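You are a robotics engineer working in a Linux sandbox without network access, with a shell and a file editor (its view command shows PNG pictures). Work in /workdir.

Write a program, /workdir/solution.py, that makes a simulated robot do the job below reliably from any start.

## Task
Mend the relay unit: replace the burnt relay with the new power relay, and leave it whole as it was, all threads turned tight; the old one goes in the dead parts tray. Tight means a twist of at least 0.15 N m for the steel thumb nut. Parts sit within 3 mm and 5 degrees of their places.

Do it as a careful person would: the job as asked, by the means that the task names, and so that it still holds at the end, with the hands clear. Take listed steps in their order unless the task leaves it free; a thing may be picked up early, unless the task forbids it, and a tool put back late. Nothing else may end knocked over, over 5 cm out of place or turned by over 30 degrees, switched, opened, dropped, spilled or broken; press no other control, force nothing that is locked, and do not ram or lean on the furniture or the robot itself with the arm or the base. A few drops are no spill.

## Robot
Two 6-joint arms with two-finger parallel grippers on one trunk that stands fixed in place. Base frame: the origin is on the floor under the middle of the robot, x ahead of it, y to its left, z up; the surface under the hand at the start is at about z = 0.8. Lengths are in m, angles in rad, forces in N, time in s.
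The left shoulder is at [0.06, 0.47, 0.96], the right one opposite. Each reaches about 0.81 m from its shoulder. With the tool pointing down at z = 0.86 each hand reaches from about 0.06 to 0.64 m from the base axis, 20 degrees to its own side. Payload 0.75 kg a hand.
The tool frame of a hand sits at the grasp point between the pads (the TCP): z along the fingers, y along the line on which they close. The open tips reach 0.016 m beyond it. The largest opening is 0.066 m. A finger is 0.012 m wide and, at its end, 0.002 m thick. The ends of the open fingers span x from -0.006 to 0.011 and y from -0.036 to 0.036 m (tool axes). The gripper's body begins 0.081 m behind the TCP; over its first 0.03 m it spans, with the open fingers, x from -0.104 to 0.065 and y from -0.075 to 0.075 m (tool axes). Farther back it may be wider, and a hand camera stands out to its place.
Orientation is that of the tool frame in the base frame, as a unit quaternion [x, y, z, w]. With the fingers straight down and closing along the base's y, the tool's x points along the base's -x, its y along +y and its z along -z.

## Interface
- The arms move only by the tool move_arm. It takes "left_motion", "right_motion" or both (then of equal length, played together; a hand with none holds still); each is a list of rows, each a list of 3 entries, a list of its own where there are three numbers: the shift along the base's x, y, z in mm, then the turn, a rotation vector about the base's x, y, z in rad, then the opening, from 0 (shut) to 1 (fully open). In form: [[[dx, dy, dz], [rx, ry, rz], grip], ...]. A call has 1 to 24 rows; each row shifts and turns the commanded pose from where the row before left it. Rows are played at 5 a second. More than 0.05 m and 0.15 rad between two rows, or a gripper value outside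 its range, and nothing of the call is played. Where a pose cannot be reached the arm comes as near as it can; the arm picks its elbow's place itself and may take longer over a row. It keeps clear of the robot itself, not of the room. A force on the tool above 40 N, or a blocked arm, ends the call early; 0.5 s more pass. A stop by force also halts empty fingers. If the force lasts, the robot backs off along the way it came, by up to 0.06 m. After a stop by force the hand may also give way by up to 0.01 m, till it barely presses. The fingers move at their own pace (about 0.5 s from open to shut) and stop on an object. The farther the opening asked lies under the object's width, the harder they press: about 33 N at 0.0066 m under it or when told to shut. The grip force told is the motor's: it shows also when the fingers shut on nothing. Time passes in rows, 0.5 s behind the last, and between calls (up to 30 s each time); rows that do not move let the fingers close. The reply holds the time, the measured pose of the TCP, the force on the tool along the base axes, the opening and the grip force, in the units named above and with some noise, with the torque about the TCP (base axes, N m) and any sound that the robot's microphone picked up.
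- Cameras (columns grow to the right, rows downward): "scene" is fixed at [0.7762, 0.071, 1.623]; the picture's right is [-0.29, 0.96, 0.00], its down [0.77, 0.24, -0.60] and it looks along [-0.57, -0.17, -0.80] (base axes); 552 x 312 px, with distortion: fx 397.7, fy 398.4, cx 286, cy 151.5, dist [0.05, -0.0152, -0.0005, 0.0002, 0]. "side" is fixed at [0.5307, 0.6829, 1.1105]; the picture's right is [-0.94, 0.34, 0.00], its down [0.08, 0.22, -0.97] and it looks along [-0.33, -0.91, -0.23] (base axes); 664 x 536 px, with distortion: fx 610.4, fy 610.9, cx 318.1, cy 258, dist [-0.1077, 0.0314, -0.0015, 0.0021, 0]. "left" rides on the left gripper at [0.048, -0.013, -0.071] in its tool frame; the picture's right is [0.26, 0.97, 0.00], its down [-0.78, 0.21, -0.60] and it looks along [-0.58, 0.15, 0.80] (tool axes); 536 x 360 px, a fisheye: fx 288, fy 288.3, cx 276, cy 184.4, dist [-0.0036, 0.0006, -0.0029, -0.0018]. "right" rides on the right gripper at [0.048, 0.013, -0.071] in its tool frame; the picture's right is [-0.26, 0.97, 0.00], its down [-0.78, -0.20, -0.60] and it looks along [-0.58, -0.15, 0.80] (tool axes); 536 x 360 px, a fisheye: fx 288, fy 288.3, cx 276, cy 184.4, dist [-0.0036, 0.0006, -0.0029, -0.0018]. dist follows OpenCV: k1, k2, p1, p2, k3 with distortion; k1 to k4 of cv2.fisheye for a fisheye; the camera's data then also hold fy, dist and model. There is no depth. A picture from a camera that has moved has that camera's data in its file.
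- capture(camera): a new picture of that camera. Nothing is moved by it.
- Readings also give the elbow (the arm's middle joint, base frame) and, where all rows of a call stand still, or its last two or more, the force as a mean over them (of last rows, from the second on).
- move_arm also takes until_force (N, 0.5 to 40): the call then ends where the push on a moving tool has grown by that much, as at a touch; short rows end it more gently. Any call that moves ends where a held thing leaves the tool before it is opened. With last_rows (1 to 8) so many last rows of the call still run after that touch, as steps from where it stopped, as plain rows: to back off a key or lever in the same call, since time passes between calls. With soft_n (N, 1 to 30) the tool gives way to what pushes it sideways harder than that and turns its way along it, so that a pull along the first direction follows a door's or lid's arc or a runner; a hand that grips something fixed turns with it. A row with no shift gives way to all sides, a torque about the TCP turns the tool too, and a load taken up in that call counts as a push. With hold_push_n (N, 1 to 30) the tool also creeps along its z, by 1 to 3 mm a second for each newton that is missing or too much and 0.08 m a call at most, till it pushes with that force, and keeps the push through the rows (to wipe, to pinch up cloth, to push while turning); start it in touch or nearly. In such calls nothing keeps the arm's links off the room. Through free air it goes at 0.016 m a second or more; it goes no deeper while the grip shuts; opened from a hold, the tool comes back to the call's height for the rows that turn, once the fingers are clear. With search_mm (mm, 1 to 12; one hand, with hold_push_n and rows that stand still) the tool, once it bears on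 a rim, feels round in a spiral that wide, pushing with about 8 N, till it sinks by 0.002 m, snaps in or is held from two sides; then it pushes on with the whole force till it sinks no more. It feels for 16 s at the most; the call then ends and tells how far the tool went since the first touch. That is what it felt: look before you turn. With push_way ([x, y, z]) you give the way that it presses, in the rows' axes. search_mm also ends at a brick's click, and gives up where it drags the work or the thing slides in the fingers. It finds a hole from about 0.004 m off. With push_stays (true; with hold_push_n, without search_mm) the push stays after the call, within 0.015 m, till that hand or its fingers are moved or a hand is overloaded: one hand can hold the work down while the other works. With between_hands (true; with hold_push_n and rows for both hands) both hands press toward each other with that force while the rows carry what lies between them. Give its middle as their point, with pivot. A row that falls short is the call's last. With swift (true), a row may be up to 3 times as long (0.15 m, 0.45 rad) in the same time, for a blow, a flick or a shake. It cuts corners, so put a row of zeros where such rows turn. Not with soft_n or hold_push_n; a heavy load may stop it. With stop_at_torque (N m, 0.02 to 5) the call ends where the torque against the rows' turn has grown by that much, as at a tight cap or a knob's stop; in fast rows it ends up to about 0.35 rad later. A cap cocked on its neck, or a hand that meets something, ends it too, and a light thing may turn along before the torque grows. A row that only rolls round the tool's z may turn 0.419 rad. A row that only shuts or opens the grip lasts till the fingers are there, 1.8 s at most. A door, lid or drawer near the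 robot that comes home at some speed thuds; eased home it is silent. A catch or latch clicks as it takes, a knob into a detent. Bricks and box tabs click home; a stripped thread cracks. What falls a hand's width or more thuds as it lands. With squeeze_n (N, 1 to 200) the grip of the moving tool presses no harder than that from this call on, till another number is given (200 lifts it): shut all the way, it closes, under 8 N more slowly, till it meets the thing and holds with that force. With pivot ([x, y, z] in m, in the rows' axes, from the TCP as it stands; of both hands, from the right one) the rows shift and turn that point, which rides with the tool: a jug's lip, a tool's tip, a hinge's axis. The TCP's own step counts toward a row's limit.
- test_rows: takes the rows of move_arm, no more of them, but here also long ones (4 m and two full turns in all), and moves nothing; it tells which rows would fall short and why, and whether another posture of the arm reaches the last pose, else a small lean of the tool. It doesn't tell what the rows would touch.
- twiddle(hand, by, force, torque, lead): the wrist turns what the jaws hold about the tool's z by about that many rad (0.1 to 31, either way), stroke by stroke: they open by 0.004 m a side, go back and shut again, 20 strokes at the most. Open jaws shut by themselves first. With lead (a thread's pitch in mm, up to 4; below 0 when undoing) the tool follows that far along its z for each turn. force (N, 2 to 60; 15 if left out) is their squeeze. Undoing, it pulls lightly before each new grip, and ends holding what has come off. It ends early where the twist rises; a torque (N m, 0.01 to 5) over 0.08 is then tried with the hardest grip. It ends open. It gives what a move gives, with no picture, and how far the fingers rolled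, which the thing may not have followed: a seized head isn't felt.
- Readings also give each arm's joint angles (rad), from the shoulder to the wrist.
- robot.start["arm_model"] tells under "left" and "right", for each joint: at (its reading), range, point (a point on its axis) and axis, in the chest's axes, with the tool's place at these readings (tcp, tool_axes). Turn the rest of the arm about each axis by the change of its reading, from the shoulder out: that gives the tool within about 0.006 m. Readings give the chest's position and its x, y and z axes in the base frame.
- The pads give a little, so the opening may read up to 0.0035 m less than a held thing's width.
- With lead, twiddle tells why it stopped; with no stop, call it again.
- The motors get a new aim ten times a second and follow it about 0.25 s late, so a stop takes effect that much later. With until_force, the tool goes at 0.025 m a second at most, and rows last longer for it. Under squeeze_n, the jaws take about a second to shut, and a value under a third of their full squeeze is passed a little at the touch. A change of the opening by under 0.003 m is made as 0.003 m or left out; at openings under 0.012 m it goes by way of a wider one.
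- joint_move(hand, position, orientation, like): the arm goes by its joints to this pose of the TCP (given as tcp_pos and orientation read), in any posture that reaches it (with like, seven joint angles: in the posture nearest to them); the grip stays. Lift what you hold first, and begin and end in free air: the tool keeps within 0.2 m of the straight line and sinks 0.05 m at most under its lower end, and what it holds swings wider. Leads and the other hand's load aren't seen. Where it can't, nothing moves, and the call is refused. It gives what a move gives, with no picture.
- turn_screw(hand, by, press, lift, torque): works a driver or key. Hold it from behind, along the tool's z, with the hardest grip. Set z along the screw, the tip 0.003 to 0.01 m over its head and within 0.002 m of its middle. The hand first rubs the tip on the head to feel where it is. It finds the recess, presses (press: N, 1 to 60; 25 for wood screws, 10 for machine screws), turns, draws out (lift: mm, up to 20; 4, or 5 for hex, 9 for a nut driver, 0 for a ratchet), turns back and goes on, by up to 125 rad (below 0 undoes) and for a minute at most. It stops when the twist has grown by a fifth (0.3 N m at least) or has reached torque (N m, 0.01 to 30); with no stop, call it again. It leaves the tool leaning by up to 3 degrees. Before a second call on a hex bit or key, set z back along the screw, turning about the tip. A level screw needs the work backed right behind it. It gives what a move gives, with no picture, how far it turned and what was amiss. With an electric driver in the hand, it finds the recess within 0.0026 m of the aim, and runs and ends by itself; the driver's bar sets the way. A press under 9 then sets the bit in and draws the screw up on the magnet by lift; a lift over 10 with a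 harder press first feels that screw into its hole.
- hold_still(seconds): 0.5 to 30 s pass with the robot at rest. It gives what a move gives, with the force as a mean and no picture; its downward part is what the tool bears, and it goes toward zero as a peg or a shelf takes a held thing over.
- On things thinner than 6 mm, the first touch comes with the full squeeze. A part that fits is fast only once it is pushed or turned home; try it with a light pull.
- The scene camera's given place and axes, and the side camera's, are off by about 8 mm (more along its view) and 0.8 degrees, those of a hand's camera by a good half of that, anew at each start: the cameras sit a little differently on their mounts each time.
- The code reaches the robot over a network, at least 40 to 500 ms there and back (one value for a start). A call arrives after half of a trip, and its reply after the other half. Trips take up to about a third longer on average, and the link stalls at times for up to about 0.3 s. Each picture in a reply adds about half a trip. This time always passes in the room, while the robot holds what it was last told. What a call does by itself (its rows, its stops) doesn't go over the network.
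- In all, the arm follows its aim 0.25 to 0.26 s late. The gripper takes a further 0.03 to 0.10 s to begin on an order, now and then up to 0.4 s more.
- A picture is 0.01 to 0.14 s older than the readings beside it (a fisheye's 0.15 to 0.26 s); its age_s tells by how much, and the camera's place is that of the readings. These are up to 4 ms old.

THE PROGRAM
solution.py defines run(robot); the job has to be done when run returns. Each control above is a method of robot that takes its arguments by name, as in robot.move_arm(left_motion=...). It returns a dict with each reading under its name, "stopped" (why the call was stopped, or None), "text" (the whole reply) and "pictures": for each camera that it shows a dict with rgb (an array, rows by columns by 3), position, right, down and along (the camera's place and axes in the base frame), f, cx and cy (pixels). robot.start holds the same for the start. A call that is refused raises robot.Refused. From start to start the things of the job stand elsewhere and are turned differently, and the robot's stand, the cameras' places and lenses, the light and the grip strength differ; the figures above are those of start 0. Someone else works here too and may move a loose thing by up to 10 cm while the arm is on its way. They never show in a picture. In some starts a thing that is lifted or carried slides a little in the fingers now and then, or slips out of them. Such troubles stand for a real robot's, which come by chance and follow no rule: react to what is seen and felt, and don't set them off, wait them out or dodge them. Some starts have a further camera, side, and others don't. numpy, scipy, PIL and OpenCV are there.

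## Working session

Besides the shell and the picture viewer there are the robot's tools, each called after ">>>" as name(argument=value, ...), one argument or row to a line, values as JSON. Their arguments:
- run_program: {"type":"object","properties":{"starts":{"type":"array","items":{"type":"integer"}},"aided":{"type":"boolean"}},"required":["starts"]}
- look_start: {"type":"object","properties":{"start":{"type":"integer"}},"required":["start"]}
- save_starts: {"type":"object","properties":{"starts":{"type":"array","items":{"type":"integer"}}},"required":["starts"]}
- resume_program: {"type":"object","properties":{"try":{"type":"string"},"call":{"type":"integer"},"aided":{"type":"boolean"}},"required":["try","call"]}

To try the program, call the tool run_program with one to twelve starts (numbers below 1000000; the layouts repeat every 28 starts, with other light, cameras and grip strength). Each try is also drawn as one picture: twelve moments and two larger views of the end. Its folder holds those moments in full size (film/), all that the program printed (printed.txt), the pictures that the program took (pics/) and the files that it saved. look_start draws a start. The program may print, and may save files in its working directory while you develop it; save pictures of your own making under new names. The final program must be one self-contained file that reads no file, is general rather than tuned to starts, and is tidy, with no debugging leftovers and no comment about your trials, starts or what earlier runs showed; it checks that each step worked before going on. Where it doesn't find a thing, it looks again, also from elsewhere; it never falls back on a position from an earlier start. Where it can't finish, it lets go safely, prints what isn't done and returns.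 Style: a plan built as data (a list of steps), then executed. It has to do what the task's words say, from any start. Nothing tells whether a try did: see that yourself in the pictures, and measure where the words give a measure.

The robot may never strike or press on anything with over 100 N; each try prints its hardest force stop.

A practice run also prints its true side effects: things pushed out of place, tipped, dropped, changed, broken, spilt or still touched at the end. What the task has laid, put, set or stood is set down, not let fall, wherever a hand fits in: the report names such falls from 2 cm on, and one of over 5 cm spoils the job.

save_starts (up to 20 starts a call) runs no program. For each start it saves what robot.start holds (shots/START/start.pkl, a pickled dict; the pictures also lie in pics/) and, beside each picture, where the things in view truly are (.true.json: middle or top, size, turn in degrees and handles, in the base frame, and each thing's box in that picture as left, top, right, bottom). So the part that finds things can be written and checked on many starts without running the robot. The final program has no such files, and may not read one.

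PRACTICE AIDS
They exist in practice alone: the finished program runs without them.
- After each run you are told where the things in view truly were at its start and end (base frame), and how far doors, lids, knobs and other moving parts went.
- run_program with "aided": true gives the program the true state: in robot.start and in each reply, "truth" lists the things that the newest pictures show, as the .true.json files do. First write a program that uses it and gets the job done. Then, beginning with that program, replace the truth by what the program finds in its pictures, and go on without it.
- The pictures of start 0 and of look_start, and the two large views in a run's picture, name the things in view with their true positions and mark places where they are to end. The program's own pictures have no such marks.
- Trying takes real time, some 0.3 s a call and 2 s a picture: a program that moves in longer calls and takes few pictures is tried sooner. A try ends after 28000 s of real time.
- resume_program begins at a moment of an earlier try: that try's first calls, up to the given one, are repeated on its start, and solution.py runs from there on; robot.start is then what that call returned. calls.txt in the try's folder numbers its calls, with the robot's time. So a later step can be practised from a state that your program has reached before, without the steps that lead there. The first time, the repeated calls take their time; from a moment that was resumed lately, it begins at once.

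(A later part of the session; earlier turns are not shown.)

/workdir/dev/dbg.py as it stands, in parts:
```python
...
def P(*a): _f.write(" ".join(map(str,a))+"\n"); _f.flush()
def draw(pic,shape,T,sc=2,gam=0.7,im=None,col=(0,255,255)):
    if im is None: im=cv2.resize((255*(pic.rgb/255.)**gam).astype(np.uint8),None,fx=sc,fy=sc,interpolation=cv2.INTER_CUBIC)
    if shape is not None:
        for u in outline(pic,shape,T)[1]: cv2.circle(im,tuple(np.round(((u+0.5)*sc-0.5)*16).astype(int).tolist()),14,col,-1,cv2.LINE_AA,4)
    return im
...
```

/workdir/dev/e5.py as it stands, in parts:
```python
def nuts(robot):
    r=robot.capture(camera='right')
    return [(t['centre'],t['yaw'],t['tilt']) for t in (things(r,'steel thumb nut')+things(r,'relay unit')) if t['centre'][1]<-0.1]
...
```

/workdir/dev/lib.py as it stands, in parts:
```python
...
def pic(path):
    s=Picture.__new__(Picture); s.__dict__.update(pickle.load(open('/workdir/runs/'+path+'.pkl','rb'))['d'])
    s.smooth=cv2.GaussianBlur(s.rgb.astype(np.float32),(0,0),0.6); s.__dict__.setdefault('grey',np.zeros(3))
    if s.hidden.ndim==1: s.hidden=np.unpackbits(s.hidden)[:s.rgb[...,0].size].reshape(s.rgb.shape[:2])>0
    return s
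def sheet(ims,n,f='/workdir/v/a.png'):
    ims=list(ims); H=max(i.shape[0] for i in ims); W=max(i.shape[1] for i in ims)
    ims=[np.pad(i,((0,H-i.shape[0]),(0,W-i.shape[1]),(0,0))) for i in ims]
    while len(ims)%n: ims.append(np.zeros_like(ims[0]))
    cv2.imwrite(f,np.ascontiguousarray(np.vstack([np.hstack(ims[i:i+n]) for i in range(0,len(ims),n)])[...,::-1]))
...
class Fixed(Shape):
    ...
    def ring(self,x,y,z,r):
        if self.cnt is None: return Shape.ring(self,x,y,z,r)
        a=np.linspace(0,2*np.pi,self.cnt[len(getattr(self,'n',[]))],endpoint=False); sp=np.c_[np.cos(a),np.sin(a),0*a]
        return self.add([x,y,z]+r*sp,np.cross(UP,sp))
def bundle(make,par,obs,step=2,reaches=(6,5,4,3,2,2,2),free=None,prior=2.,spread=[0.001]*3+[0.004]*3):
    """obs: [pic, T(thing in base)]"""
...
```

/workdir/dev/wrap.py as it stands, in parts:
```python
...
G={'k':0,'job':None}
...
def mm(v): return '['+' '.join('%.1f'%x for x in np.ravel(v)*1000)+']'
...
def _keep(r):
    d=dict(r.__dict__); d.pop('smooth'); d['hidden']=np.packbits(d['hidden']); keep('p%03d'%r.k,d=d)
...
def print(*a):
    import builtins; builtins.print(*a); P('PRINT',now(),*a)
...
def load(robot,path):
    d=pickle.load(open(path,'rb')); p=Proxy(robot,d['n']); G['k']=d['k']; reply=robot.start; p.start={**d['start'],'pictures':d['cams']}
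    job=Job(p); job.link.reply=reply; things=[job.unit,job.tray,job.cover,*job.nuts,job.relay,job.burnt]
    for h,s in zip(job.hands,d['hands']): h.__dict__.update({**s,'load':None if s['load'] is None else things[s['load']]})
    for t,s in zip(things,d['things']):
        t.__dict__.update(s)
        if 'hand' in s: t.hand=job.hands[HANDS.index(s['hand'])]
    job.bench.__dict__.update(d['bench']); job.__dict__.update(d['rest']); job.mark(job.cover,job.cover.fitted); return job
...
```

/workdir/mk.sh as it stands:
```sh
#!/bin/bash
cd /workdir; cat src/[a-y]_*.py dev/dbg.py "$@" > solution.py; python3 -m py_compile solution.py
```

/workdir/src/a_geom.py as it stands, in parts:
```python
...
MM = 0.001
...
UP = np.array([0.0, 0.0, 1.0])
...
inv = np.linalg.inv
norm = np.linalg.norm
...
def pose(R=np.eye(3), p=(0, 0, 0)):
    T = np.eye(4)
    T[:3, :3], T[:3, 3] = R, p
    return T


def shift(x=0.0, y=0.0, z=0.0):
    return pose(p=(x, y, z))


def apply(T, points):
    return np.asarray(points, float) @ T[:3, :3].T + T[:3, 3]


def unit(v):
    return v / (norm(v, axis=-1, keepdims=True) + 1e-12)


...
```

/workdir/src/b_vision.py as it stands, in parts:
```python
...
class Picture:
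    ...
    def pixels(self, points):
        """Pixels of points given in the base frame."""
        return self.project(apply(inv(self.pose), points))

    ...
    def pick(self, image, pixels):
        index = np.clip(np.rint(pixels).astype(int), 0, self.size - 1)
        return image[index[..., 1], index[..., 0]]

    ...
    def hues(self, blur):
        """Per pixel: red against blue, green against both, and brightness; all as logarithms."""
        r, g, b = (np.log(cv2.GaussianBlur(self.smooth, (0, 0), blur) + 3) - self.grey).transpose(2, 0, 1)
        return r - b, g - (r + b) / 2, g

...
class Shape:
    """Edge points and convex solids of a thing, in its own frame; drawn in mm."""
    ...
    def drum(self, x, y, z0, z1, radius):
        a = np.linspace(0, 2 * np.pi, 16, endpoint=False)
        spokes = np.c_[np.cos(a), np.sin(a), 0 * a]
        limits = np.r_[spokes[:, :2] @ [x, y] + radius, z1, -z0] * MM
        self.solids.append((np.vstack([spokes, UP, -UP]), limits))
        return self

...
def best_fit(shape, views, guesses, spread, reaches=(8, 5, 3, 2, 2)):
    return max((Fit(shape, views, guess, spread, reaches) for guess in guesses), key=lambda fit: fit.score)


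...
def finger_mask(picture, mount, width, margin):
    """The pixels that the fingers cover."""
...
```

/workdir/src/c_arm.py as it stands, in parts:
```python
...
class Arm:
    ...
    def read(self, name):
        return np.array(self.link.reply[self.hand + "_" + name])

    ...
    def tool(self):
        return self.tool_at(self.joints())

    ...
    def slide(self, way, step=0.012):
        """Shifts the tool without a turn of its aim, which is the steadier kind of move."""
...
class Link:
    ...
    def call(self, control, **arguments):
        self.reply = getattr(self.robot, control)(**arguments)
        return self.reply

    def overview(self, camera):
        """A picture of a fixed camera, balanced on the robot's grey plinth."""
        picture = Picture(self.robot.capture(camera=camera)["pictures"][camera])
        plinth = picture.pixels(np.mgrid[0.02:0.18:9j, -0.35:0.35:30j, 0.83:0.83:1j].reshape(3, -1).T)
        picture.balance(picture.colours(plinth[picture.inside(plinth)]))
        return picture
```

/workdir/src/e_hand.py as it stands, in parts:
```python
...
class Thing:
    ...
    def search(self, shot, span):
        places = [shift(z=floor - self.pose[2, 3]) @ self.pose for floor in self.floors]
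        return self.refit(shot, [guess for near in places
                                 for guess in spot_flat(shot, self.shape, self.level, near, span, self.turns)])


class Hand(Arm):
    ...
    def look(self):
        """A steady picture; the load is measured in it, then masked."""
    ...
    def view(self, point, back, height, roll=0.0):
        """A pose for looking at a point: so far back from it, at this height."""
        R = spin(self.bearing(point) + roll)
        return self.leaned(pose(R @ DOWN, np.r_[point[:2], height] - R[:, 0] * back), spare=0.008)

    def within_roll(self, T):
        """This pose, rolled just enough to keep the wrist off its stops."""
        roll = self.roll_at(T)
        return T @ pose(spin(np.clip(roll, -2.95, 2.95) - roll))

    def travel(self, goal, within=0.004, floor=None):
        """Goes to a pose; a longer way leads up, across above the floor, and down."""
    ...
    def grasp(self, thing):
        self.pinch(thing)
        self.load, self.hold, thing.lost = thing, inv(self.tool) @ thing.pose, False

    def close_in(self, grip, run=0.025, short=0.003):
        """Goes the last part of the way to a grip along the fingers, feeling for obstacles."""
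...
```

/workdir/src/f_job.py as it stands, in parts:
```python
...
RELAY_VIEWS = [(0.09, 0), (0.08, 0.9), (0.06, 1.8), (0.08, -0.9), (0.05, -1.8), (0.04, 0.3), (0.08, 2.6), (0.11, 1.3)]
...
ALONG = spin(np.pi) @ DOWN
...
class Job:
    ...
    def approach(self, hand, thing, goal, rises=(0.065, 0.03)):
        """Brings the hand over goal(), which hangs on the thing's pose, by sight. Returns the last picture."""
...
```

>>> resume_program(
  try="033_start10",
  call=723,
  aided=true,
)

```text
start 10: the program ran to its end; ended at 1251 s after 111 calls; force stops 0; side effects: ru cover is still touched; picture: runs/037_start10/film.png
truly, at the start (base frame, m): relay unit middle [0.435, -0.028, 0.849], turned -70.0 degrees; unit cover middle [0.435, -0.028, 0.864], turned -70.0 degrees; power relay middle [0.396, -0.226, 0.814], turned 178.0 degrees; steel thumb nut middle [0.422, 0.042, 0.892], turned -70.0 degrees; steel thumb nut middle [0.471, -0.09, 0.892], turned -70.0 degrees; dead parts tray top [0.416, 0.193, 0.804], turned -94.0 degrees; dead parts tray middle [0.416, 0.193, 0.812], turned -94.0 degrees; relay holder middle [0.468, -0.243, 0.814], turned -76.0 degrees; jumper board middle [0.617, 0.067, 0.811], turned -73.0 degrees; edge connector adapter middle [0.6, 0.001, 0.804], turned -95.0 degrees; 20-pin memory chip marked 006 middle [0.604, -0.05, 0.805], turned -102.0 degrees; 20-pin memory chip marked 005 middle [0.614, -0.051, 0.805], turned -112.0 degrees; tin signal modulator middle [0.628, -0.143, 0.813], turned -98.0 degrees; 16-pin memory chip middle [0.628, -0.054, 0.805], turned -98.0 degrees; red wire middle [0.631, -0.167, 0.803]; orange wire middle [0.639, -0.166, 0.805]
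truly, at the end (base frame, m): relay unit middle [0.433, -0.031, 0.849], turned -69.0 degrees; unit cover middle [0.434, -0.031, 0.884], turned -69.0 degrees; power relay middle [0.407, -0.04, 0.855], turned -69.0 degrees; steel thumb nut middle [0.499, 0.363, 0.807], turned 7.0 degrees; steel thumb nut middle [0.529, -0.346, 0.807], turned -60.0 degrees; burnt relay middle [0.406, 0.197, 0.816], turned -129.0 degrees; dead parts tray top [0.416, 0.193, 0.804], turned -94.0 degrees; 20-pin memory chip marked 006 middle [0.604, -0.05, 0.805], turned -102.0 degrees; edge connector adapter middle [0.6, 0.001, 0.804], turned -95.0 degrees; 20-pin memory chip marked 005 middle [0.614, -0.051, 0.805], turned -112.0 degrees; 16-pin memory chip middle [0.628, -0.054, 0.805], turned -98.0 degrees; jumper board middle [0.617, 0.067, 0.811], turned -73.0 degrees; relay holder middle [0.468, -0.243, 0.814], turned -76.0 degrees; clear relay middle [0.648, -0.008, 0.812], turned -83.0 degrees; tin signal modulator middle [0.628, -0.143, 0.813], turned -98.0 degrees; slot cover middle [0.647, -0.078, 0.805], turned -59.0 degrees
truly, parts that move: cell contact slider slides from 0 (shut) to 7 (open) mm: 0 at the start, 0 to 0 on the way, 0 at the end; chip tester test key slides from 0 (shut) to 2 (open) mm: -0 at the start, -0 to -0 on the way, -0 at the end; chip tester power switch slides from 0 (shut) to 12 (open) mm: 0 at the start, 0 to 0 on the way, 0 at the end; test socket lid turns from 0 (shut) to 105 (open) degrees: -0 at the start, -0 to -0 on the way, -0 at the end
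```

```bash
cd /workdir && cat runs/037_start10/log.txt | cut -c1-210
```

```text
--- off (0, 0)
   creep r [-0.0 -0.0 -22.0] False went [0.2 -0.3 -2.4] F [8.6 6.2 6.2] #683 t1124
before [-0.1 0.1 15.9 -9.7 0.7 -3.2] #683 t1124
   !! #684 t1130 ['the right tool went since the first touch: [-0.0021, -0.0023, -0.0158]', 'stopped in row 3 (right hand): it sank and bears again, or is held from two sides; the commanded pose is now the meas
after [-0.8 0.6 0.1 16.2 -11.9 -14.6] [-5.4 -4.3 -2.9] #684 t1130
   creep r [0.0 0.0 18.9] True went [1.5 -0.6 19.4] F [-6.4 -5.6 -5.5] #688 t1135
   look p081 cover dhold [-0.1 0.5 -0.1 -6.4 -1.5 -1.4] hold [30.3 1.1 99.5] fit 0.88/114 T[434 -31 884 y-69.0 t1]
--- off (2, 0)
   creep r [-0.0 -0.0 -22.0] False went [-0.2 0.3 -6.1] F [8.3 8.8 5.6] #707 t1156
before [1.3 0.0 11.2 23.2 -9.0 -11.9] #707 t1156
   !! #708 t1162 ['the right tool went since the first touch: [-0.0031, -0.001, -0.0092]', 'stopped in row 3 (right hand): it sank and bears again, or is held from two sides; the commanded pose is now the measu
after [-0.2 0.9 2.2 42.1 -25.9 -5.7] [-4.7 -4.6 -2.2] #708 t1162
   creep r [0.0 0.0 16.8] True went [-0.6 1.5 17.7] F [-5.4 -5.4 -5. ] #712 t1167
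   look p082 cover dhold [0.5 0.4 -0.3 -2.7 8.0 4.4] hold [30.9 1.5 99.2] fit 0.90/116 T[431 -31 884 y-69.0 t1]
--- off (-1.5, 0)
   creep r [-0.0 -0.0 -22.0] False went [0.5 -0.1 -16.9] F [ 4.8  1.2 10.2] #727 t1183
before [1.5 3.2 0.5 39.6 -28.4 -15.7] #727 t1183
   creep r [0.0 0.0 18.5] True went [0.3 0.6 19.6] F [-5.4 -5.  -4.8] #733 t1190
   look p083 cover dhold [0.8 0.6 -0.0 -6.5 9.4 1.9] hold [31.6 2.1 99.2] fit 0.88/116 T[433 -30 884 y-69.0 t1]
--- off (0, -1.5)
   creep r [-0.0 -0.0 -22.0] False went [0.5 0.5 -17.9] F [7.  6.5 6.8] #751 t1210
before [0.2 1.6 0.4 23.0 -20.1 -11.3] #751 t1210
   creep r [0.0 0.0 18.6] True went [0.6 0.3 19.8] F [-1.6 -2.4 -2.8] #756 t1215
   look p084 cover dhold [0.1 0.1 -0.0 -1.1 1.0 -1.2] hold [31.7 2.2 99.1] fit 0.84/112 T[434 -30 885 y-69.0 t1]
--- off (0, 2.5)
   creep r [-0.0 -0.0 -22.0] False went [0.4 0.4 -2.4] F [9.  7.8 5.8] #775 t1236
before [4.1 2.9 15.8 26.0 -31.2 -14.4] #775 t1236
   !! #776 t1243 ['the right tool went since the first touch: [-0.0023, -0.0014, -0.0158]', 'stopped in row 3 (right hand): it sank and bears again, or is held from two sides; the commanded pose is now the meas
after [-2.6 2.3 0.4 33.3 10.7 -6.1] [8.4 6.1 4.4] #776 t1243
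   creep r [0.0 0.0 18.6] True went [1.0 -0.4 19.5] F [-3.1 -3.6 -4.8] #781 t1249
   look p085 cover dhold [1.9 -1.2 -0.8 12.5 21.4 -1.4] hold [33.6 1.0 98.4] fit 0.91/114 T[434 -31 884 y-69.0 t1]
```

```bash
cd /workdir && grep -l "left the tool" runs/*/log.txt | while read f; do echo "== $f"; grep -B4 -A5 "left the tool" $f | cut -c1-175; done
```

```text
== runs/014_start15/log.txt
pull t 152.5 p [ 322.12 -180.52  906.4 ] F [-2.4, 0.6, -12.2] T [0.2, -0.28, -0.07] w 0.0195 33.1 roll -2.709 None []
tilt [-155.02 -125.98] err [-2.05 -1.07 11.49]
ready t 168.6 p [ 321.42 -182.06  909.91] F [-13.6, -4.2, -2.1] T [0.0, -0.16, -0.03] w 0.0355 3.9 roll 2.658 None []
shut t 169.8 p [ 319.41 -180.56  909.82] F [-13.4, -3.0, 0.3] T [-0.1, -0.22, -0.09] w 0.0221 33.1 roll 2.658 None []
turned t 173.9 p [ 342.49 -190.26  909.86] F [-0.7, -1.5, -0.8] T [0.04, -0.09, -0.02] w 0.0 23.4 roll -2.719 stopped in row 14 (right hand): the held thing left the tool; the
[([0.345, -0.052, 0.892], -100.0, 0), ([0.321, -0.191, 0.899], -16.0, 2), ([0.321, -0.12, 0.849], -100.0, 0)]
pull t 175.2 p [ 341.37 -192.26  912.46] F [-1.2, -0.7, -3.9] T [0.07, -0.08, -0.06] w 0.0 23.5 roll -2.719 None []
free?
[([0.345, -0.052, 0.892], -100.0, 0), ([0.321, -0.19, 0.898], -24.0, 0), ([0.321, -0.12, 0.849], -100.0, 0)]
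== runs/016_start15/log.txt
lift t 389.8 p [ 321.24 -114.54  912.24] F [0.9, -1.1, -7.3] T [0.07, -0.04, 0.08] w 0.0125 32.9 roll -0.529 None []
lift t 390.8 p [ 321.22 -114.53  914.73] F [1.7, 1.4, -8.6] T [0.07, -0.05, 0.05] w 0.0125 32.9 roll -0.529 None []
lift t 391.8 p [ 321.3  -114.53  918.61] F [1.8, 1.4, -8.4] T [0.01, -0.11, 0.01] w 0.0125 33.0 roll -0.527 None []
[([0.319, -0.116, 0.879], -101.0, 1)]
lift t 394.2 p [ 321.95 -110.86 1002.6 ] F [-1.9, -2.9, 0.2] T [0.08, -0.05, -0.01] w 0.0 25.6 roll -0.532 stopped in row 5 (right hand): the held thing left the tool; the com
[([0.321, -0.115, 0.864], -101.0, 0)]
[([0.321, -0.115, 0.864], -101.0, 0)]
d t 402.6 p [ 359.57 -560.32  892.67] F [1.7, -0.5, 2.7] T [0.06, 0.06, 0.07] w 0.0 25.7 roll -1.772 None []
d t 403.6 p [ 358.76 -559.97  887.4 ] F [1.1, -1.4, 3.5] T [0.04, 0.05, 0.04] w 0.0 25.6 roll -1.768 None []
d t 404.7 p [ 357.56 -559.73  881.82] F [0.3, -0.5, 2.6] T [0.08, 0.06, 0.06] w 0.0 26.0 roll -1.768 None []
== runs/021_start15/log.txt
t t 785.4 p [ 319.78 -193.27  914.14] F [2.5, 2.7, -1.3] T [0.07, -0.03, 0.07] w 0.0 18.8 roll 2.922 None []
[('steel', [0.328, -0.412, 0.807], -6.0, 0), ('steel', [0.29, -0.219, 0.812], 27.0, 90), ('relay', [0.32, -0.117, 0.849], -98.0, 0)]
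t t 799.0 p [ 315.93 -190.79  913.13] F [3.4, 5.0, 0.9] T [-0.07, 0.01, 0.1] w 0.0 18.9 roll 2.925 None []
[('steel', [0.328, -0.412, 0.807], -6.0, 0), ('steel', [0.29, -0.219, 0.812], 27.0, 90), ('relay', [0.32, -0.117, 0.849], -98.0, 0)]
t t 811.5 p [ 318.33 -191.47  913.69] F [0.4, 1.4, 0.2] T [0.02, -0.07, 0.0] w 0.0 26.0 roll -1.117 stopped in row 4 (right hand): the held thing left the tool; the commanded 
[('steel', [0.328, -0.412, 0.807], -6.0, 0), ('steel', [0.29, -0.219, 0.812], 27.0, 90), ('relay', [0.32, -0.117, 0.849], -99.0, 0)]
== runs/032_start0/log.txt
  relay p029 [437.4 -358.9 814.3] axis [0.98 0.18 0.07] head 102 merit 1.08 T[435 -355 817 y99.0 t90] #97 t182
  side grip z [-0.07  0.32 -0.94] y [-0.2   0.92  0.33] room 18 roll -0.3
   creep r [-2.5 12.4 -38.4] True went [-3.2 12.5 -39.4] F [ 0.6 -1.2  2.7] #105 t198
  grasp right new relay w 0.0271 f 32.8 hold [32.4 0.5 15.4] moved [-0.0 0.4 -0.6] #106 t200
   !! #109 t205 ['stopped in row 4 (right hand): the held thing left the tool; the commanded pose is now the measured one']
PRINT #110 t207 Could not stand the new relay up: the new relay slipped out of the right hand.
   match [34, 32, 33] 0.94
  relay p034 [441.9 -377.2 814.3] axis [0.98 0.18 0.04] head -80 merit 0.94 T[440 -374 814 y98.0 t90] #126 t232
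  side grip z [ 0.01 -0.08 -1.  ] y [-0.18  0.98 -0.08] room 31 roll 0.2
   creep r [0.8 -3.8 -40.2] True went [0.7 -4.0 -40.4] F [ 2.1 -0.5  3.4] #138 t252
== runs/032_start4/log.txt
   stroke 4.4 -5.50 False turned -5.48 err [-1.8 -1.4 1.9] #347 t527
   stroke 5.3 -5.50 False turned -5.49 err [-1.8 -0.8 2.6] #351 t536
  grasp right thumb nut w 0.0223 f 33.0 hold [-0.1 -0.1 18.6] moved [-0.1 -0.4 -0.4] #355 t541
   creep r [0.0 0.0 13.0] True went [0.3 0.2 13.0] F [-8.8 -6.2 -2.4] #362 t548
   !! #363 t550 ['stopped in row 2 (right hand): the held thing left the tool; the commanded pose is now the measured one']
PRINT #364 t551 Could not take off the right nut: the thumb nut slipped out of the right hand.
   !! #367 t555 ['stops so far: 1, the hardest at 40 N', 'stopped in row 2 (right hand): the force on the tool passed its limit at 40 N (the readings are from after the stop);
   !! #368 t557 ['stops so far: 1, the hardest at 40 N']
PRINT #368 t557 Could not take off the right nut: the right arm was stopped: stopped in row 2 (right hand): the force on the tool passed its limit at 40 N (the readings are fr
   !! #369 t558 ['stops so far: 1, the hardest at 40 N']
== runs/033_start10/log.txt
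   stroke 5.2 -5.50 False turned -5.49 err [0.0 -0.0 0.7] #337 t577
   stroke 6.0 -5.50 False turned -5.47 err [-0.7 1.0 1.7] #344 t590
  grasp right thumb nut w 0.0218 f 32.8 hold [-0.1 -0.6 19.2] moved [-1.0 0.7 -0.7] #347 t594
   creep r [0.0 0.0 13.0] True went [0.4 -0.1 13.3] F [-7.6 -6.8 -3.2] #352 t600
   !! #355 t606 ['stopped in row 6 (right hand): the held thing left the tool; the commanded pose is now the measured one']
PRINT #358 t611 Could not take off the right nut: the thumb nut slipped out of the right hand.
   see p047 relay unit OK 0.87/169 d [0.1 -0.3 0.1 -3.2 1.0 -0.6] at [439.2 -26.9 800.4] -69.3 T[435 -28 849 y-70.0 t0]
   see p048 thumb nut OK 0.74/66 d [-0.4 1.1 -22.3 -12.5 2.0 -0.0] at [532.2 -344.7 801.5] 14.7 T[526 -347 807 y-59.0 t0]
   see p049 thumb nut OK 0.85/75 d [0.8 -0.2 -3.1 1.3 -1.9 -0.0] at [533.0 -344.9 798.4] 14.9 T[526 -347 807 y-59.0 t0]
   see p050 thumb nut OK 0.94/83 d [0.1 0.1 0.5 -0.2 0.3 0.0] at [533.2 -344.9 798.9] 14.8 T[526 -347 807 y-59.0 t0]
== runs/033_start17/log.txt
  side grip z [-0.05  0.35 -0.94] y [-0.64  0.71  0.3 ] crowd 0 roll -0.6
   creep r [-2.5 14.5 -37.1] True went [-2.9 14.8 -37.6] F [ 2.6 -0.2  2.9] #110 t186
  grasp right new relay w 0.0269 f 32.8 hold [-25.9 -0.3 14.0] moved [-0.8 0.3 -0.6] #111 t187
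   creep r [0.0 0.0 30.0] True went [1.2 -0.5 31.3] F [ 9.9  2.6 -2.2] #115 t192
   !! #118 t201 ['stopped in row 7 (right hand): the held thing left the tool; the commanded pose is now the measured one']
PRINT #121 t206 Could not stand the new relay up: the new relay slipped out of the right hand.
   match [31, 32, 33] 0.99
  relay p035 [436.0 -595.9 811.9] axis [-0.03  1.   -0.03] head -178 merit 0.99 T[430 -595 812 y-179.0 t90] #137 t230
   creep r [0.6 -23.0 -32.8] True went [0.4 -23.5 -33.6] F [1.6 0.5 2.6] #148 t250
  grasp right new relay w 0.0269 f 32.9 hold [26.6 0.5 25.9] moved [0.3 -0.3 -0.2] #149 t251
== runs/033_start4/log.txt
   creep r [0.2 -0.7 -25.2] True went [-0.2 -1.2 -25.5] F [1.3 0.7 3.5] #653 t912
  grasp right thumb nut w 0.022 f 33.0 hold [0.1 0.2 19.3] moved [0.3 0.4 -0.4] #654 t914
   creep r [0.0 0.0 20.0] True went [0.5 -0.0 19.9] F [-2.  -1.2 -4.2] #657 t917
   look p081 thumb nut dhold [0.4 -0.6 -0.3 -3.6 2.3 0.0] hold [0.5 -0.4 19.0] fit 0.85/50 T[376 -604 828 y-92.0 t2]
   !! #660 t920 ['stopped in row 4 (right hand): the held thing left the tool; the commanded pose is now the measured one']
PRINT #663 t925 Could not put the right nut on: the thumb nut slipped out of the right hand.
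   see p082 relay unit OK 0.87/151 d [-0.3 -0.3 -0.5 -0.8 5.8 1.1] at [492.7 -151.6 799.8] -70.8 T[485 -141 849 y-70.0 t0]
   see p083 thumb nut OK 0.67/60 d [17.4 42.8 -119.3 -16.4 -21.5 -0.0] at [393.8 -568.5 794.4] -25.0 T[395 -559 807 y41.0 t180]
   see p084 thumb nut OK 0.74/65 d [1.8 0.5 -2.7 -0.6 -0.1 -0.0] at [395.6 -568.0 791.7] -16.4 T[395 -559 807 y41.0 t180]
   see p085 thumb nut OK 0.76/67 d [0.0 0.3 0.3 -0.8 0.3 -0.0] at [395.6 -567.7 791.9] -16.3 T[395 -559 807 y41.0 t180]
```

```bash
cd /workdir && cat > /tmp/v2.py <<'E'
exec(open('/workdir/dev/lib.py').read())
def make(m,p):
    m.ring(0,0,15,p['R0']).ring(0,0,p['z1'],p['R1']).ring(0,0,p['z1'],p['h1']).ring(0,0,p['z0'],p['h0']).ring(0,0,p['z0'],p['r']).drum(0,0,p['z1'],15,p['R1']-0.2).drum(0,0,p['z0'],p['z1'],p['h0'])
par=dict(R0=11.8,R1=11.8,z1=5,h1=7.2,h0=7.2,z0=0,r=3.3)
obs=[]
T0=pose(np.diag([1.,-1,-1]),[0.3956,-0.5677,0.812])
ps=[pic('033_start4/p%03d'%k) for k in (83,84,85)]
m=Shape(1.5); make(m,par)
f=best_fit(m,[(s,s.pose) for s in ps],[shift(x*MM,y*MM,z*MM)@T0 for x in(-3,0,3) for y in (-3,0,3) for z in (-3,0,3)],[0.004]*3+[0.01]*3)
print(f.score,f.pose[:3,3])
obs=[[s,f.pose] for s in ps]
s=pic('033_start4/p086'); s.hidden=finger_mask(s,s.mount,s.width,3); tool=s.pose@inv(s.mount)
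g=best_fit(m,[(s,s.pose)],[shift(x*MM,y*MM,z*MM)@tool@s.hold@shift(z=0.02)@pose(np.diag([1.,-1,-1])) for x in(-3,0,3) for y in (-3,0,3) for z in (-3,0,3)],[0.002]*3+[0.02]*3)
print(g.score,(inv(tool)@g.pose)[:3,3]); obs.append([s,g.pose])
par,m=bundle(make,par,obs,1.5,reaches=(3,2,2,2),free=['R0','z1','h1','h0','r','z0'],prior=1.)
ims=[]
for s,T in obs:
    c=s.pixels(T[:3,3]).astype(int); im=draw(s,m,inv(s.pose)@T,5); ims.append(im[max(c[1]*5-250,0):c[1]*5+250,c[0]*5-250:c[0]*5+250])
sheet(ims,4)
E
python3 /tmp/v2.py
```

```text
0.8094059405940595 [ 0.4  -0.57  0.81]
0.8130841121495327 [ 0. -0.  0.]
[0.74 0.85 0.87 0.84] R0=11.99(0.06) z1=5.11(0.18) h1=7.00(0.04) h0=7.25(0.02) r=3.31(0.03) z0=0.13(0.18)
```

View /workdir/v/a.png

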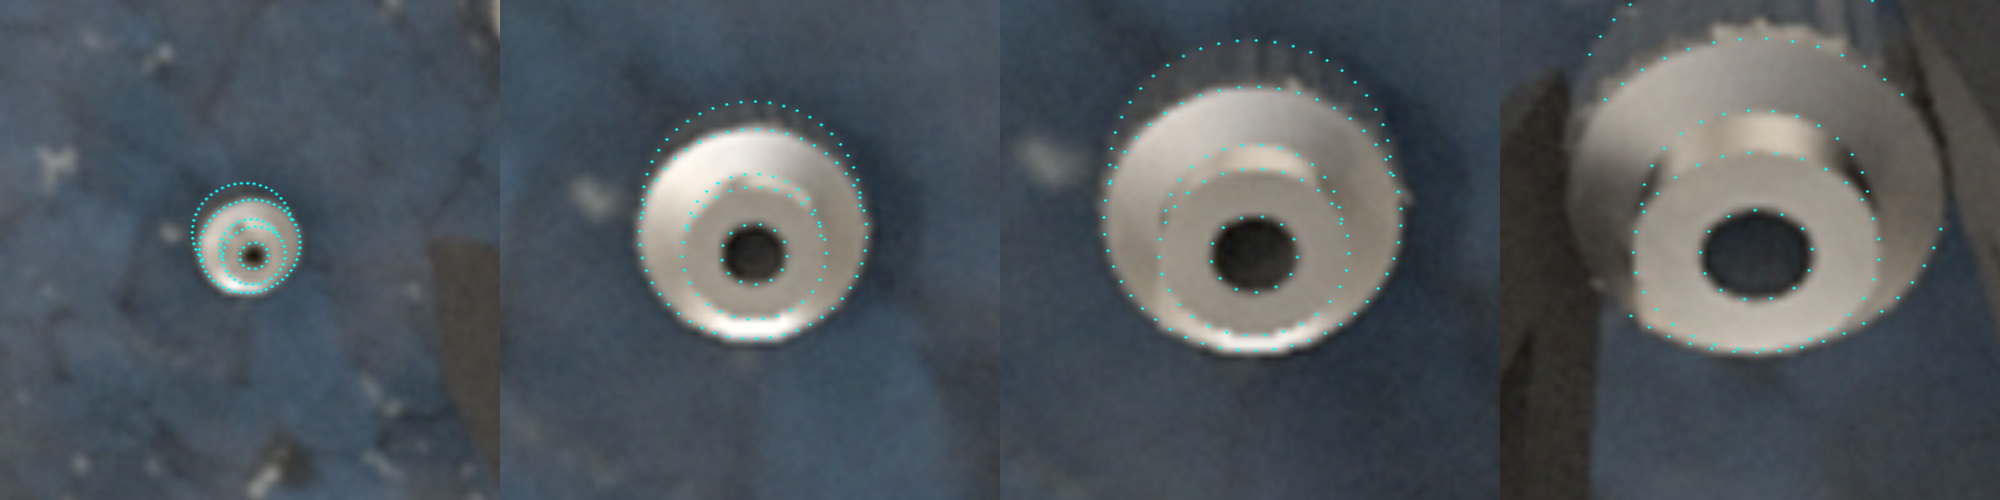

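```bash
cd /workdir && grep "STEP [89]\|spare" runs/033_start17/log.txt runs/033_start10/log.txt runs/033_start0/log.txt runs/033_start4/log.txt; cat > dev/x_drop.py <<'E'

def fling(h,way):
    step=np.r_[unit(way)*0.025,0,0,0]
    rows=[[(step[:3]/MM).tolist(),[0,0,0],0.0 if i<2 else (h.width+0.008)/0.066] for i in range(4)]+[[[0,0,0],[0,0,0],0.6]]*3
    h.link.call('move_arm',**{h.hand+'_motion':rows}); h.load=None; h.grip=1.0
def seen(name,near):
    T=[t for t in G['job'].link.robot.seen if name in t['name']]
    return min(T,key=lambda t:norm(np.array(t['centre'][:2])-near[:2])) if T else None
def views(h,name,near,n=4):
    h.travel(h.view(near,0.09,1.03),0.02); s=h.look(); t=seen(name,near); s.truth=t; s.unit=G['job'].unit.pose; s.near=near; _keep(s); P('FELL',name,'p%03d'%s.k,t and (t['centre'],t['yaw'],t['tilt']),'from',mm(near))
    if t is None: return None
    c=np.array(t['centre'])+BIAS
    for back,roll in RELAY_VIEWS[:n]:
        h.travel(h.view(c,back,0.95,roll),0.02); s=h.look(); s.truth=t; s.unit=G['job'].unit.pose; _keep(s)
    return t
def run(robot):
    job=G['job']=load(robot,'/workdir/runs/%s/c08.pkl'%CASE); h=job.right; rng=np.random.default_rng(SEED)
    u=job.unit.pose[:3,3]; spot=np.array([0.33,u[1]-0.3,0.97]) if ON_BENCH else apply(job.unit.pose,[0.0,-0.02,0.17])
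    h.travel(pose(h.tool[:3,:3],spot-[0,0.04,0]),0.01); fling(h,np.array([0,1.,0])); views(h,'burnt',spot,5)
    job.link.overview('scene'); 
    nut=job.nuts[1]; down=Shape(1.5).ring(0,0,10,11.8).ring(0,0,15,3.3).ring(0,0,15,7.2).drum(0,0,0,10,11.6); up=nut.shape
    for k in range(N):
        h.grip=0.64
        job.approach(h,nut,lambda:h.view(nut.pose[:3,3],0,0.8+0.0195))
        h.close_in(h.view(nut.pose[:3,3],0,nut.pose[2,3]+(0.0195 if nut.shape is up else 0.018)),short=0.005); h.grasp(nut); h.slide(UP*0.02)
        a=rng.uniform(0,6.3); way=np.array([np.cos(a),np.sin(a),0]); p=np.array([0.36,-0.36,0.946])
        h.travel(h.view(p-way*0.05,0,0.946),0.01); fling(h,way)
        t=views(h,'nut',p,3 if k<2 else 0)
        if t is None: break
        if 20<t['tilt']<160:
            t=views(h,'nut',p,5); c=np.array(t['centre'])+BIAS; h.grip=0.8; ax=np.radians(t['yaw'])
            break
        nut.shape=up if t['tilt']<20 else down; nut.pose=shift(*(np.array(t['centre'][:2])+BIAS[:2]),0.798)
        job.search(h,nut,0.02)
    job.pick(h,job.relay,lambda:h.within_roll(job.relay.pose@pose(ALONG,UP*0.047)))
    spot=apply(job.unit.pose,[0.02,-0.02,0.16]); h.travel(pose(job.unit.pose[:3,:3]@ALONG,spot-[0,0.04,0]),0.01); fling(h,np.array([0,1.,0])); views(h,'power',spot,5)
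CASE='033_start17'; SEED=1; N=12; ON_BENCH=True; BIAS=np.array([0.006,0,0])
E
./mk.sh dev/wrap.py dev/x_drop.py
```

```text
runs/033_start17/log.txt:  spare [435.0 -580.0 800.0] [('left', '[505.0 420.0]'), ('right', '[350.0 -260.0]')]
runs/033_start17/log.txt:STEP 8 lay the burnt relay in the tray #443 t682
runs/033_start17/log.txt:STEP 9 plug in the new relay #469 t725
runs/033_start10/log.txt:  spare [440.0 -580.0 800.0] [('left', '[500.0 365.0]'), ('right', '[535.0 -345.0]')]
runs/033_start10/log.txt:STEP 8 lay the burnt relay in the tray #484 t779
runs/033_start10/log.txt:STEP 9 plug in the new relay #536 t872
runs/033_start0/log.txt:  spare [375.0 -675.0 800.0] [('right', '[560.0 -395.0]'), ('right', '[505.0 -505.0]')]
runs/033_start0/log.txt:STEP 8 lay the burnt relay in the tray #485 t814
runs/033_start0/log.txt:STEP 9 plug in the new relay #518 t870
runs/033_start4/log.txt:  spare [520.0 -630.0 800.0] [('right', '[385.0 -480.0]'), ('right', '[375.0 -610.0]')]
runs/033_start4/log.txt:STEP 8 lay the burnt relay in the tray #453 t667
runs/033_start4/log.txt:STEP 9 plug in the new relay #481 t712
```

>>> resume_program(
  try="033_start17",
  call=443,
  aided=true,
)

```text
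start 17: the program crashed; ended at 901 s after 173 calls; force stops 0; side effects: ru burnt is still touched; ru burnt was dropped, not set down; picture: runs/038_start17/film.png
truly, at the start (base frame, m): relay unit middle [0.428, -0.031, 0.849], turned -57.0 degrees; unit cover middle [0.428, -0.031, 0.864], turned -57.0 degrees; power relay middle [0.491, -0.249, 0.82], turned -45.0 degrees; steel thumb nut middle [0.4, 0.034, 0.892], turned -57.0 degrees; steel thumb nut middle [0.476, -0.083, 0.892], turned -57.0 degrees; dead parts tray top [0.411, 0.266, 0.804], turned -79.0 degrees; dead parts tray middle [0.411, 0.266, 0.812], turned -79.0 degrees; relay holder middle [0.496, -0.202, 0.814], turned -87.0 degrees; jumper board middle [0.617, 0.117, 0.811], turned -73.0 degrees; edge connector adapter middle [0.6, 0.051, 0.804], turned -95.0 degrees; 20-pin memory chip marked 006 middle [0.604, 0.0, 0.805], turned -102.0 degrees; 20-pin memory chip marked 005 middle [0.614, -0.001, 0.805], turned -112.0 degrees; tin signal modulator middle [0.628, -0.093, 0.813], turned -98.0 degrees; clear relay middle [0.648, 0.042, 0.812], turned -83.0 degrees
truly, at the end (base frame, m): relay unit middle [0.424, -0.036, 0.849], turned -57.0 degrees; unit cover middle [0.428, -0.577, 0.84], turned -91.0 degrees; power relay middle [0.374, -0.011, 0.855], turned -57.0 degrees; power relay middle [0.428, -0.442, 0.822], turned -177.0 degrees; power relay middle [0.426, -0.091, 0.855], turned -57.0 degrees; steel thumb nut middle [0.496, 0.421, 0.807], turned 31.0 degrees; steel thumb nut middle [0.349, -0.338, 0.807], turned -38.0 degrees; burnt relay middle [0.324, -0.316, 0.824], turned -60.0 degrees; dead parts tray top [0.411, 0.266, 0.804], turned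 -79.0 degrees; relay holder middle [0.496, -0.202, 0.814], turned -87.0 degrees; cell contact slider middle [0.6, -0.359, 0.839], slid to 0.0 (shut 0.0, open 0.007); sprung cell contact middle [0.608, -0.359, 0.836], slid to -0.0 (shut 0.0, open 0.004); cell tester load key middle [0.618, -0.409, 0.828], slid to -0.0 (shut 0.0, open 0.002); cell tester middle [0.63, -0.385, 0.821], turned -90.0 degrees; aa battery middle [0.61, -0.477, 0.807], turned 0.0 degrees; aa battery middle [0.61, -0.505, 0.807], turned 0.0 degrees
truly, parts that move: cell tester load key slides from 0 (shut) to 2 (open) mm: -0 at the start, -0 to -0 on the way, -0 at the end; cell contact slider slides from 0 (shut) to 7 (open) mm: 0 at the start, 0 to 0 on the way, 0 at the end; sprung cell contact slides from 0 (shut) to 4 (open) mm: -0 at the start, -0 to -0 on the way, -0 at the end; chip tester power switch slides from 0 (shut) to 12 (open) mm: 0 at the start, 0 to 0 on the way, 0 at the end; test socket lid turns from 0 (shut) to 105 (open) degrees: -0 at the start, -0 to -0 on the way, -0 at the end
Traceback (most recent call last):
  File "solution.py", line 1925, in run
    job.approach(h,nut,lambda:h.view(nut.pose[:3,3],0,0.8+0.0195))
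    ~~~~~~~~~~~~^^^^^^^^^^^^^^^^^^^^^^^^^^^^^^^^^^^^^^^^^^^^^^^^^^
  File "solution.py", line 1190, in approach
    hand.travel(hand.leaned(shift(z=rise) @ aim), 0.003)
    ~~~~~~~~~~~^^^^^^^^^^^^^^^^^^^^^^^^^^^^^^^^^^^^^^^^^
  File "solution.py", line 1063, in travel
    self.go(goal, within)
    ~~~~~~~^^^^^^^^^^^^^^
  File "solution.py", line 1829, in new
    r=old(self,*a,**k)
  File "solution.py", line 828, in go
    raise Trouble(f"the {self.hand} hand did not get to its place")
<run_path>.Trouble: the right hand did not get to its place
```

```bash
cd /workdir && grep "FELL\|Trace\|Error\|Trouble" runs/038_start17/log.txt | cut -c1-210
```

```text
FELL burnt p054 ([0.32, -0.317, 0.822], -58.0, 0) from [330.0 -332.5 970.0]
FELL nut p062 ([0.356, -0.36, 0.807], -42.0, 0) from [360.0 -360.0 946.0]
FELL nut p069 ([0.347, -0.361, 0.807], -35.0, 0) from [360.0 -360.0 946.0]
FELL nut p076 ([0.324, -0.394, 0.807], -41.0, 180) from [360.0 -360.0 946.0]
FELL nut p080 ([0.352, -0.361, 0.807], -30.0, 180) from [360.0 -360.0 946.0]
FELL nut p084 ([0.349, -0.338, 0.807], -38.0, 180) from [360.0 -360.0 946.0]
```

```bash
cd /workdir && cat > /tmp/v3.py <<'E'
exec(open('/workdir/dev/lib.py').read())
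ims=[];r2=[];r3=[]
for k in (54,55,56,57,58):
    s=pic('038_start17/p%03d'%k); c=s.pixels(np.array(s.truth['centre'])+[0.006,0,0]).astype(int)
    crop=lambda im:cv2.resize(np.pad(im,((65,65),(65,65),(0,0)))[c[1]:c[1]+130,c[0]:c[0]+130],None,fx=3,fy=3,interpolation=cv2.INTER_CUBIC)
    ims.append(crop(draw(s,None,None,1)))
    w,g,l=s.hues(1.0)
    r2.append(crop(np.clip(np.dstack([w]*3)*200+170,0,255).astype(np.uint8))); r3.append(crop(np.clip(np.dstack([l]*3)*90+128,0,255).astype(np.uint8)))
sheet(ims+r2+r3,5)
E
python3 /tmp/v3.py
```

```text
(no output)
```

View /workdir/v/a.png

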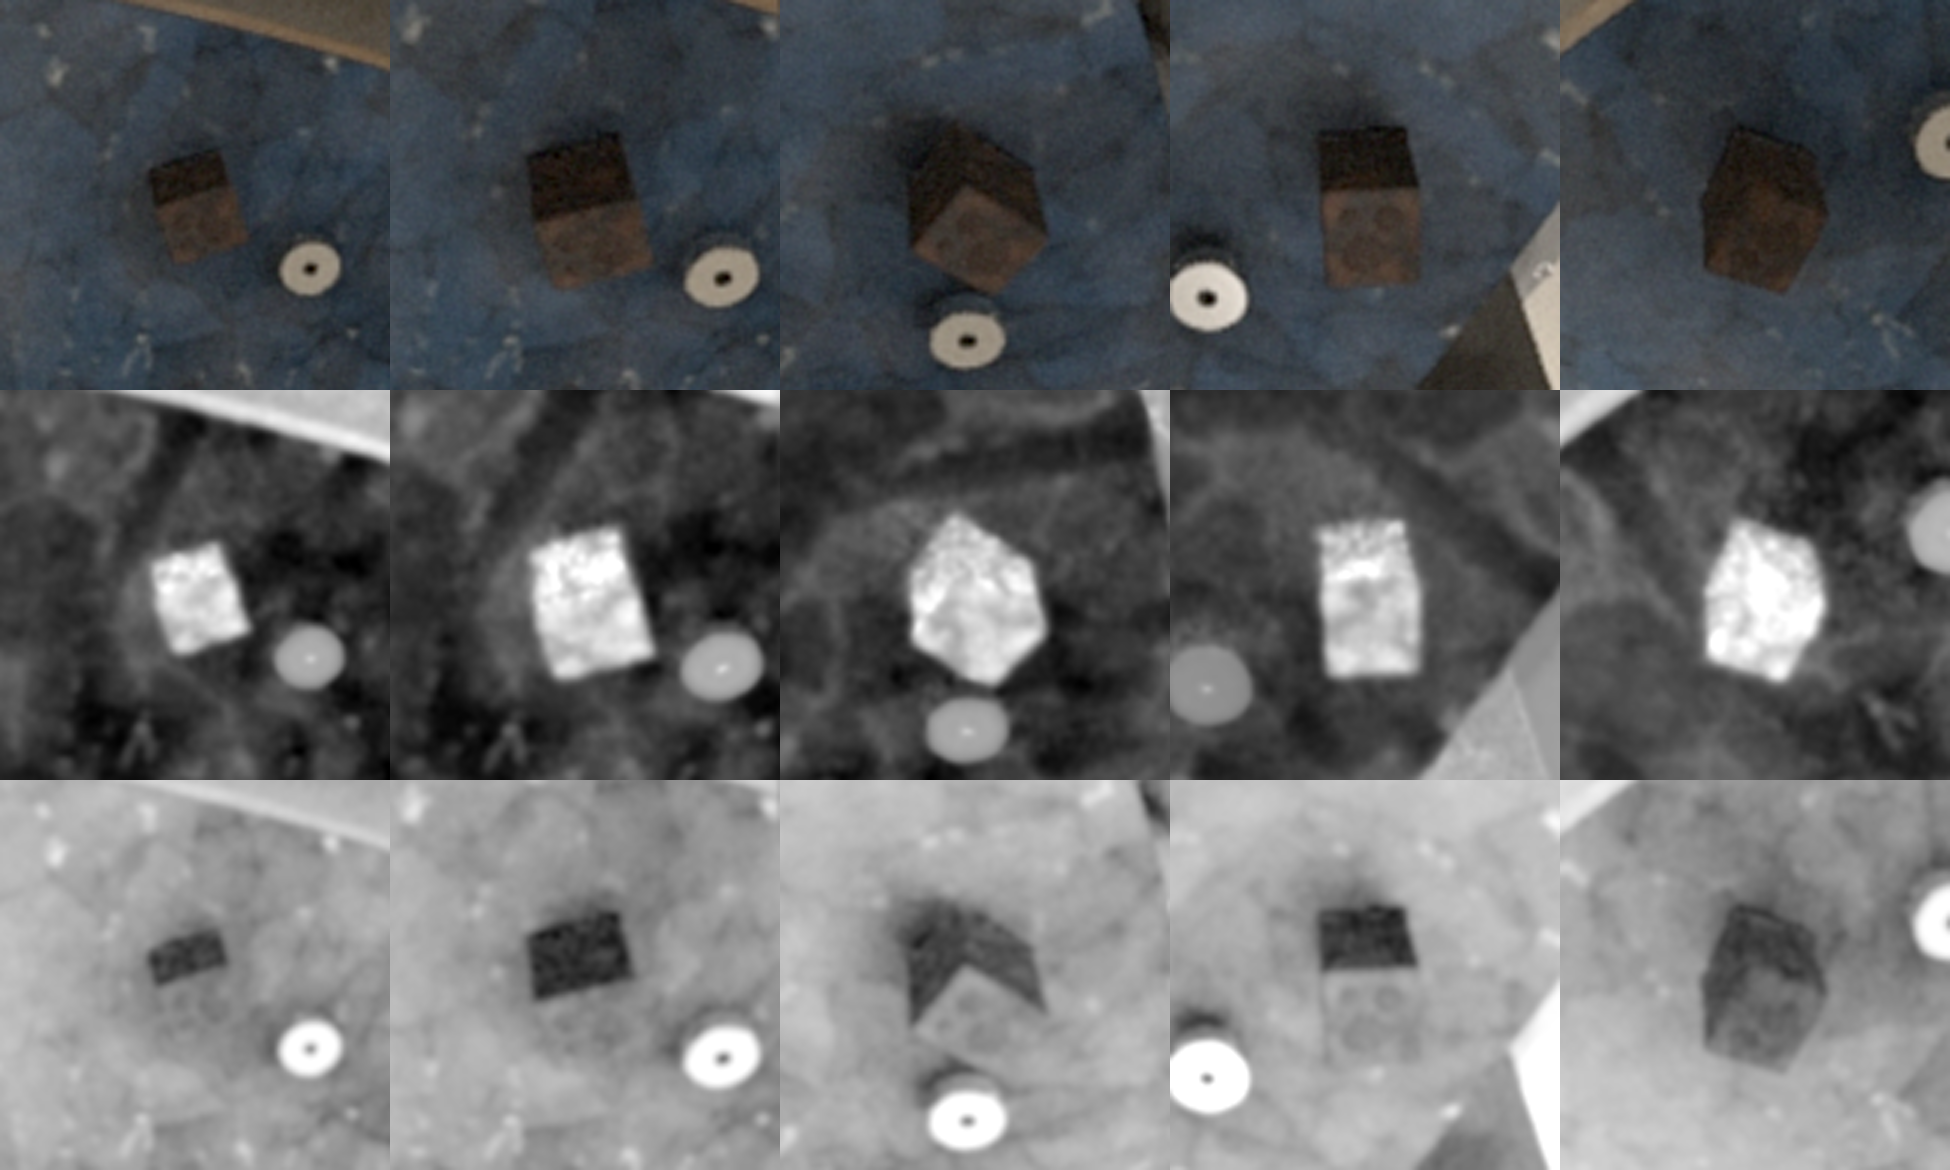

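```bash
cd /workdir && cat > /tmp/v3.py <<'E'
exec(open('/workdir/dev/lib.py').read())
ims=[];r2=[]
for n,p in [('033_start4/p089',[.526,-.226,.897]),('033_start4/p090',[.526,-.226,.897]),('033_start4/p083',[.395,-.568,.81]),('038_start17/p076',[.33,-.394,.81])]:
    s=pic(n); ims.append(draw(s,None,None,1))
    H=np.dstack(s.hues(1.0)); q=np.clip(H*[60,200,30]+128,0,255).astype(np.uint8); d=(q.astype(float)-cv2.medianBlur(q,61))/[60,200,30]
    odd=norm(d/[0.3,0.07,0.6],axis=2); r2.append(np.clip(np.dstack([odd*100]*2+[(odd>1)*255.])*~s.hidden[...,None],0,255).astype(np.uint8))
sheet(ims+r2,4)
E
python3 /tmp/v3.py; grep "thumb" runs/033_start4/log.txt | tail -2 | cut -c1-200
```

```text
   look p088 thumb nut dhold [0.0 0.0 0.0 0.0 0.0 0.0] hold [0.2 2.8 23.1] fit 0.36/24 T[520 -206 917 y86.0 t179]
  release right thumb nut [526.8 -214.0 889.8] z [-11.9 -5.1 999.9] #716 t986
```

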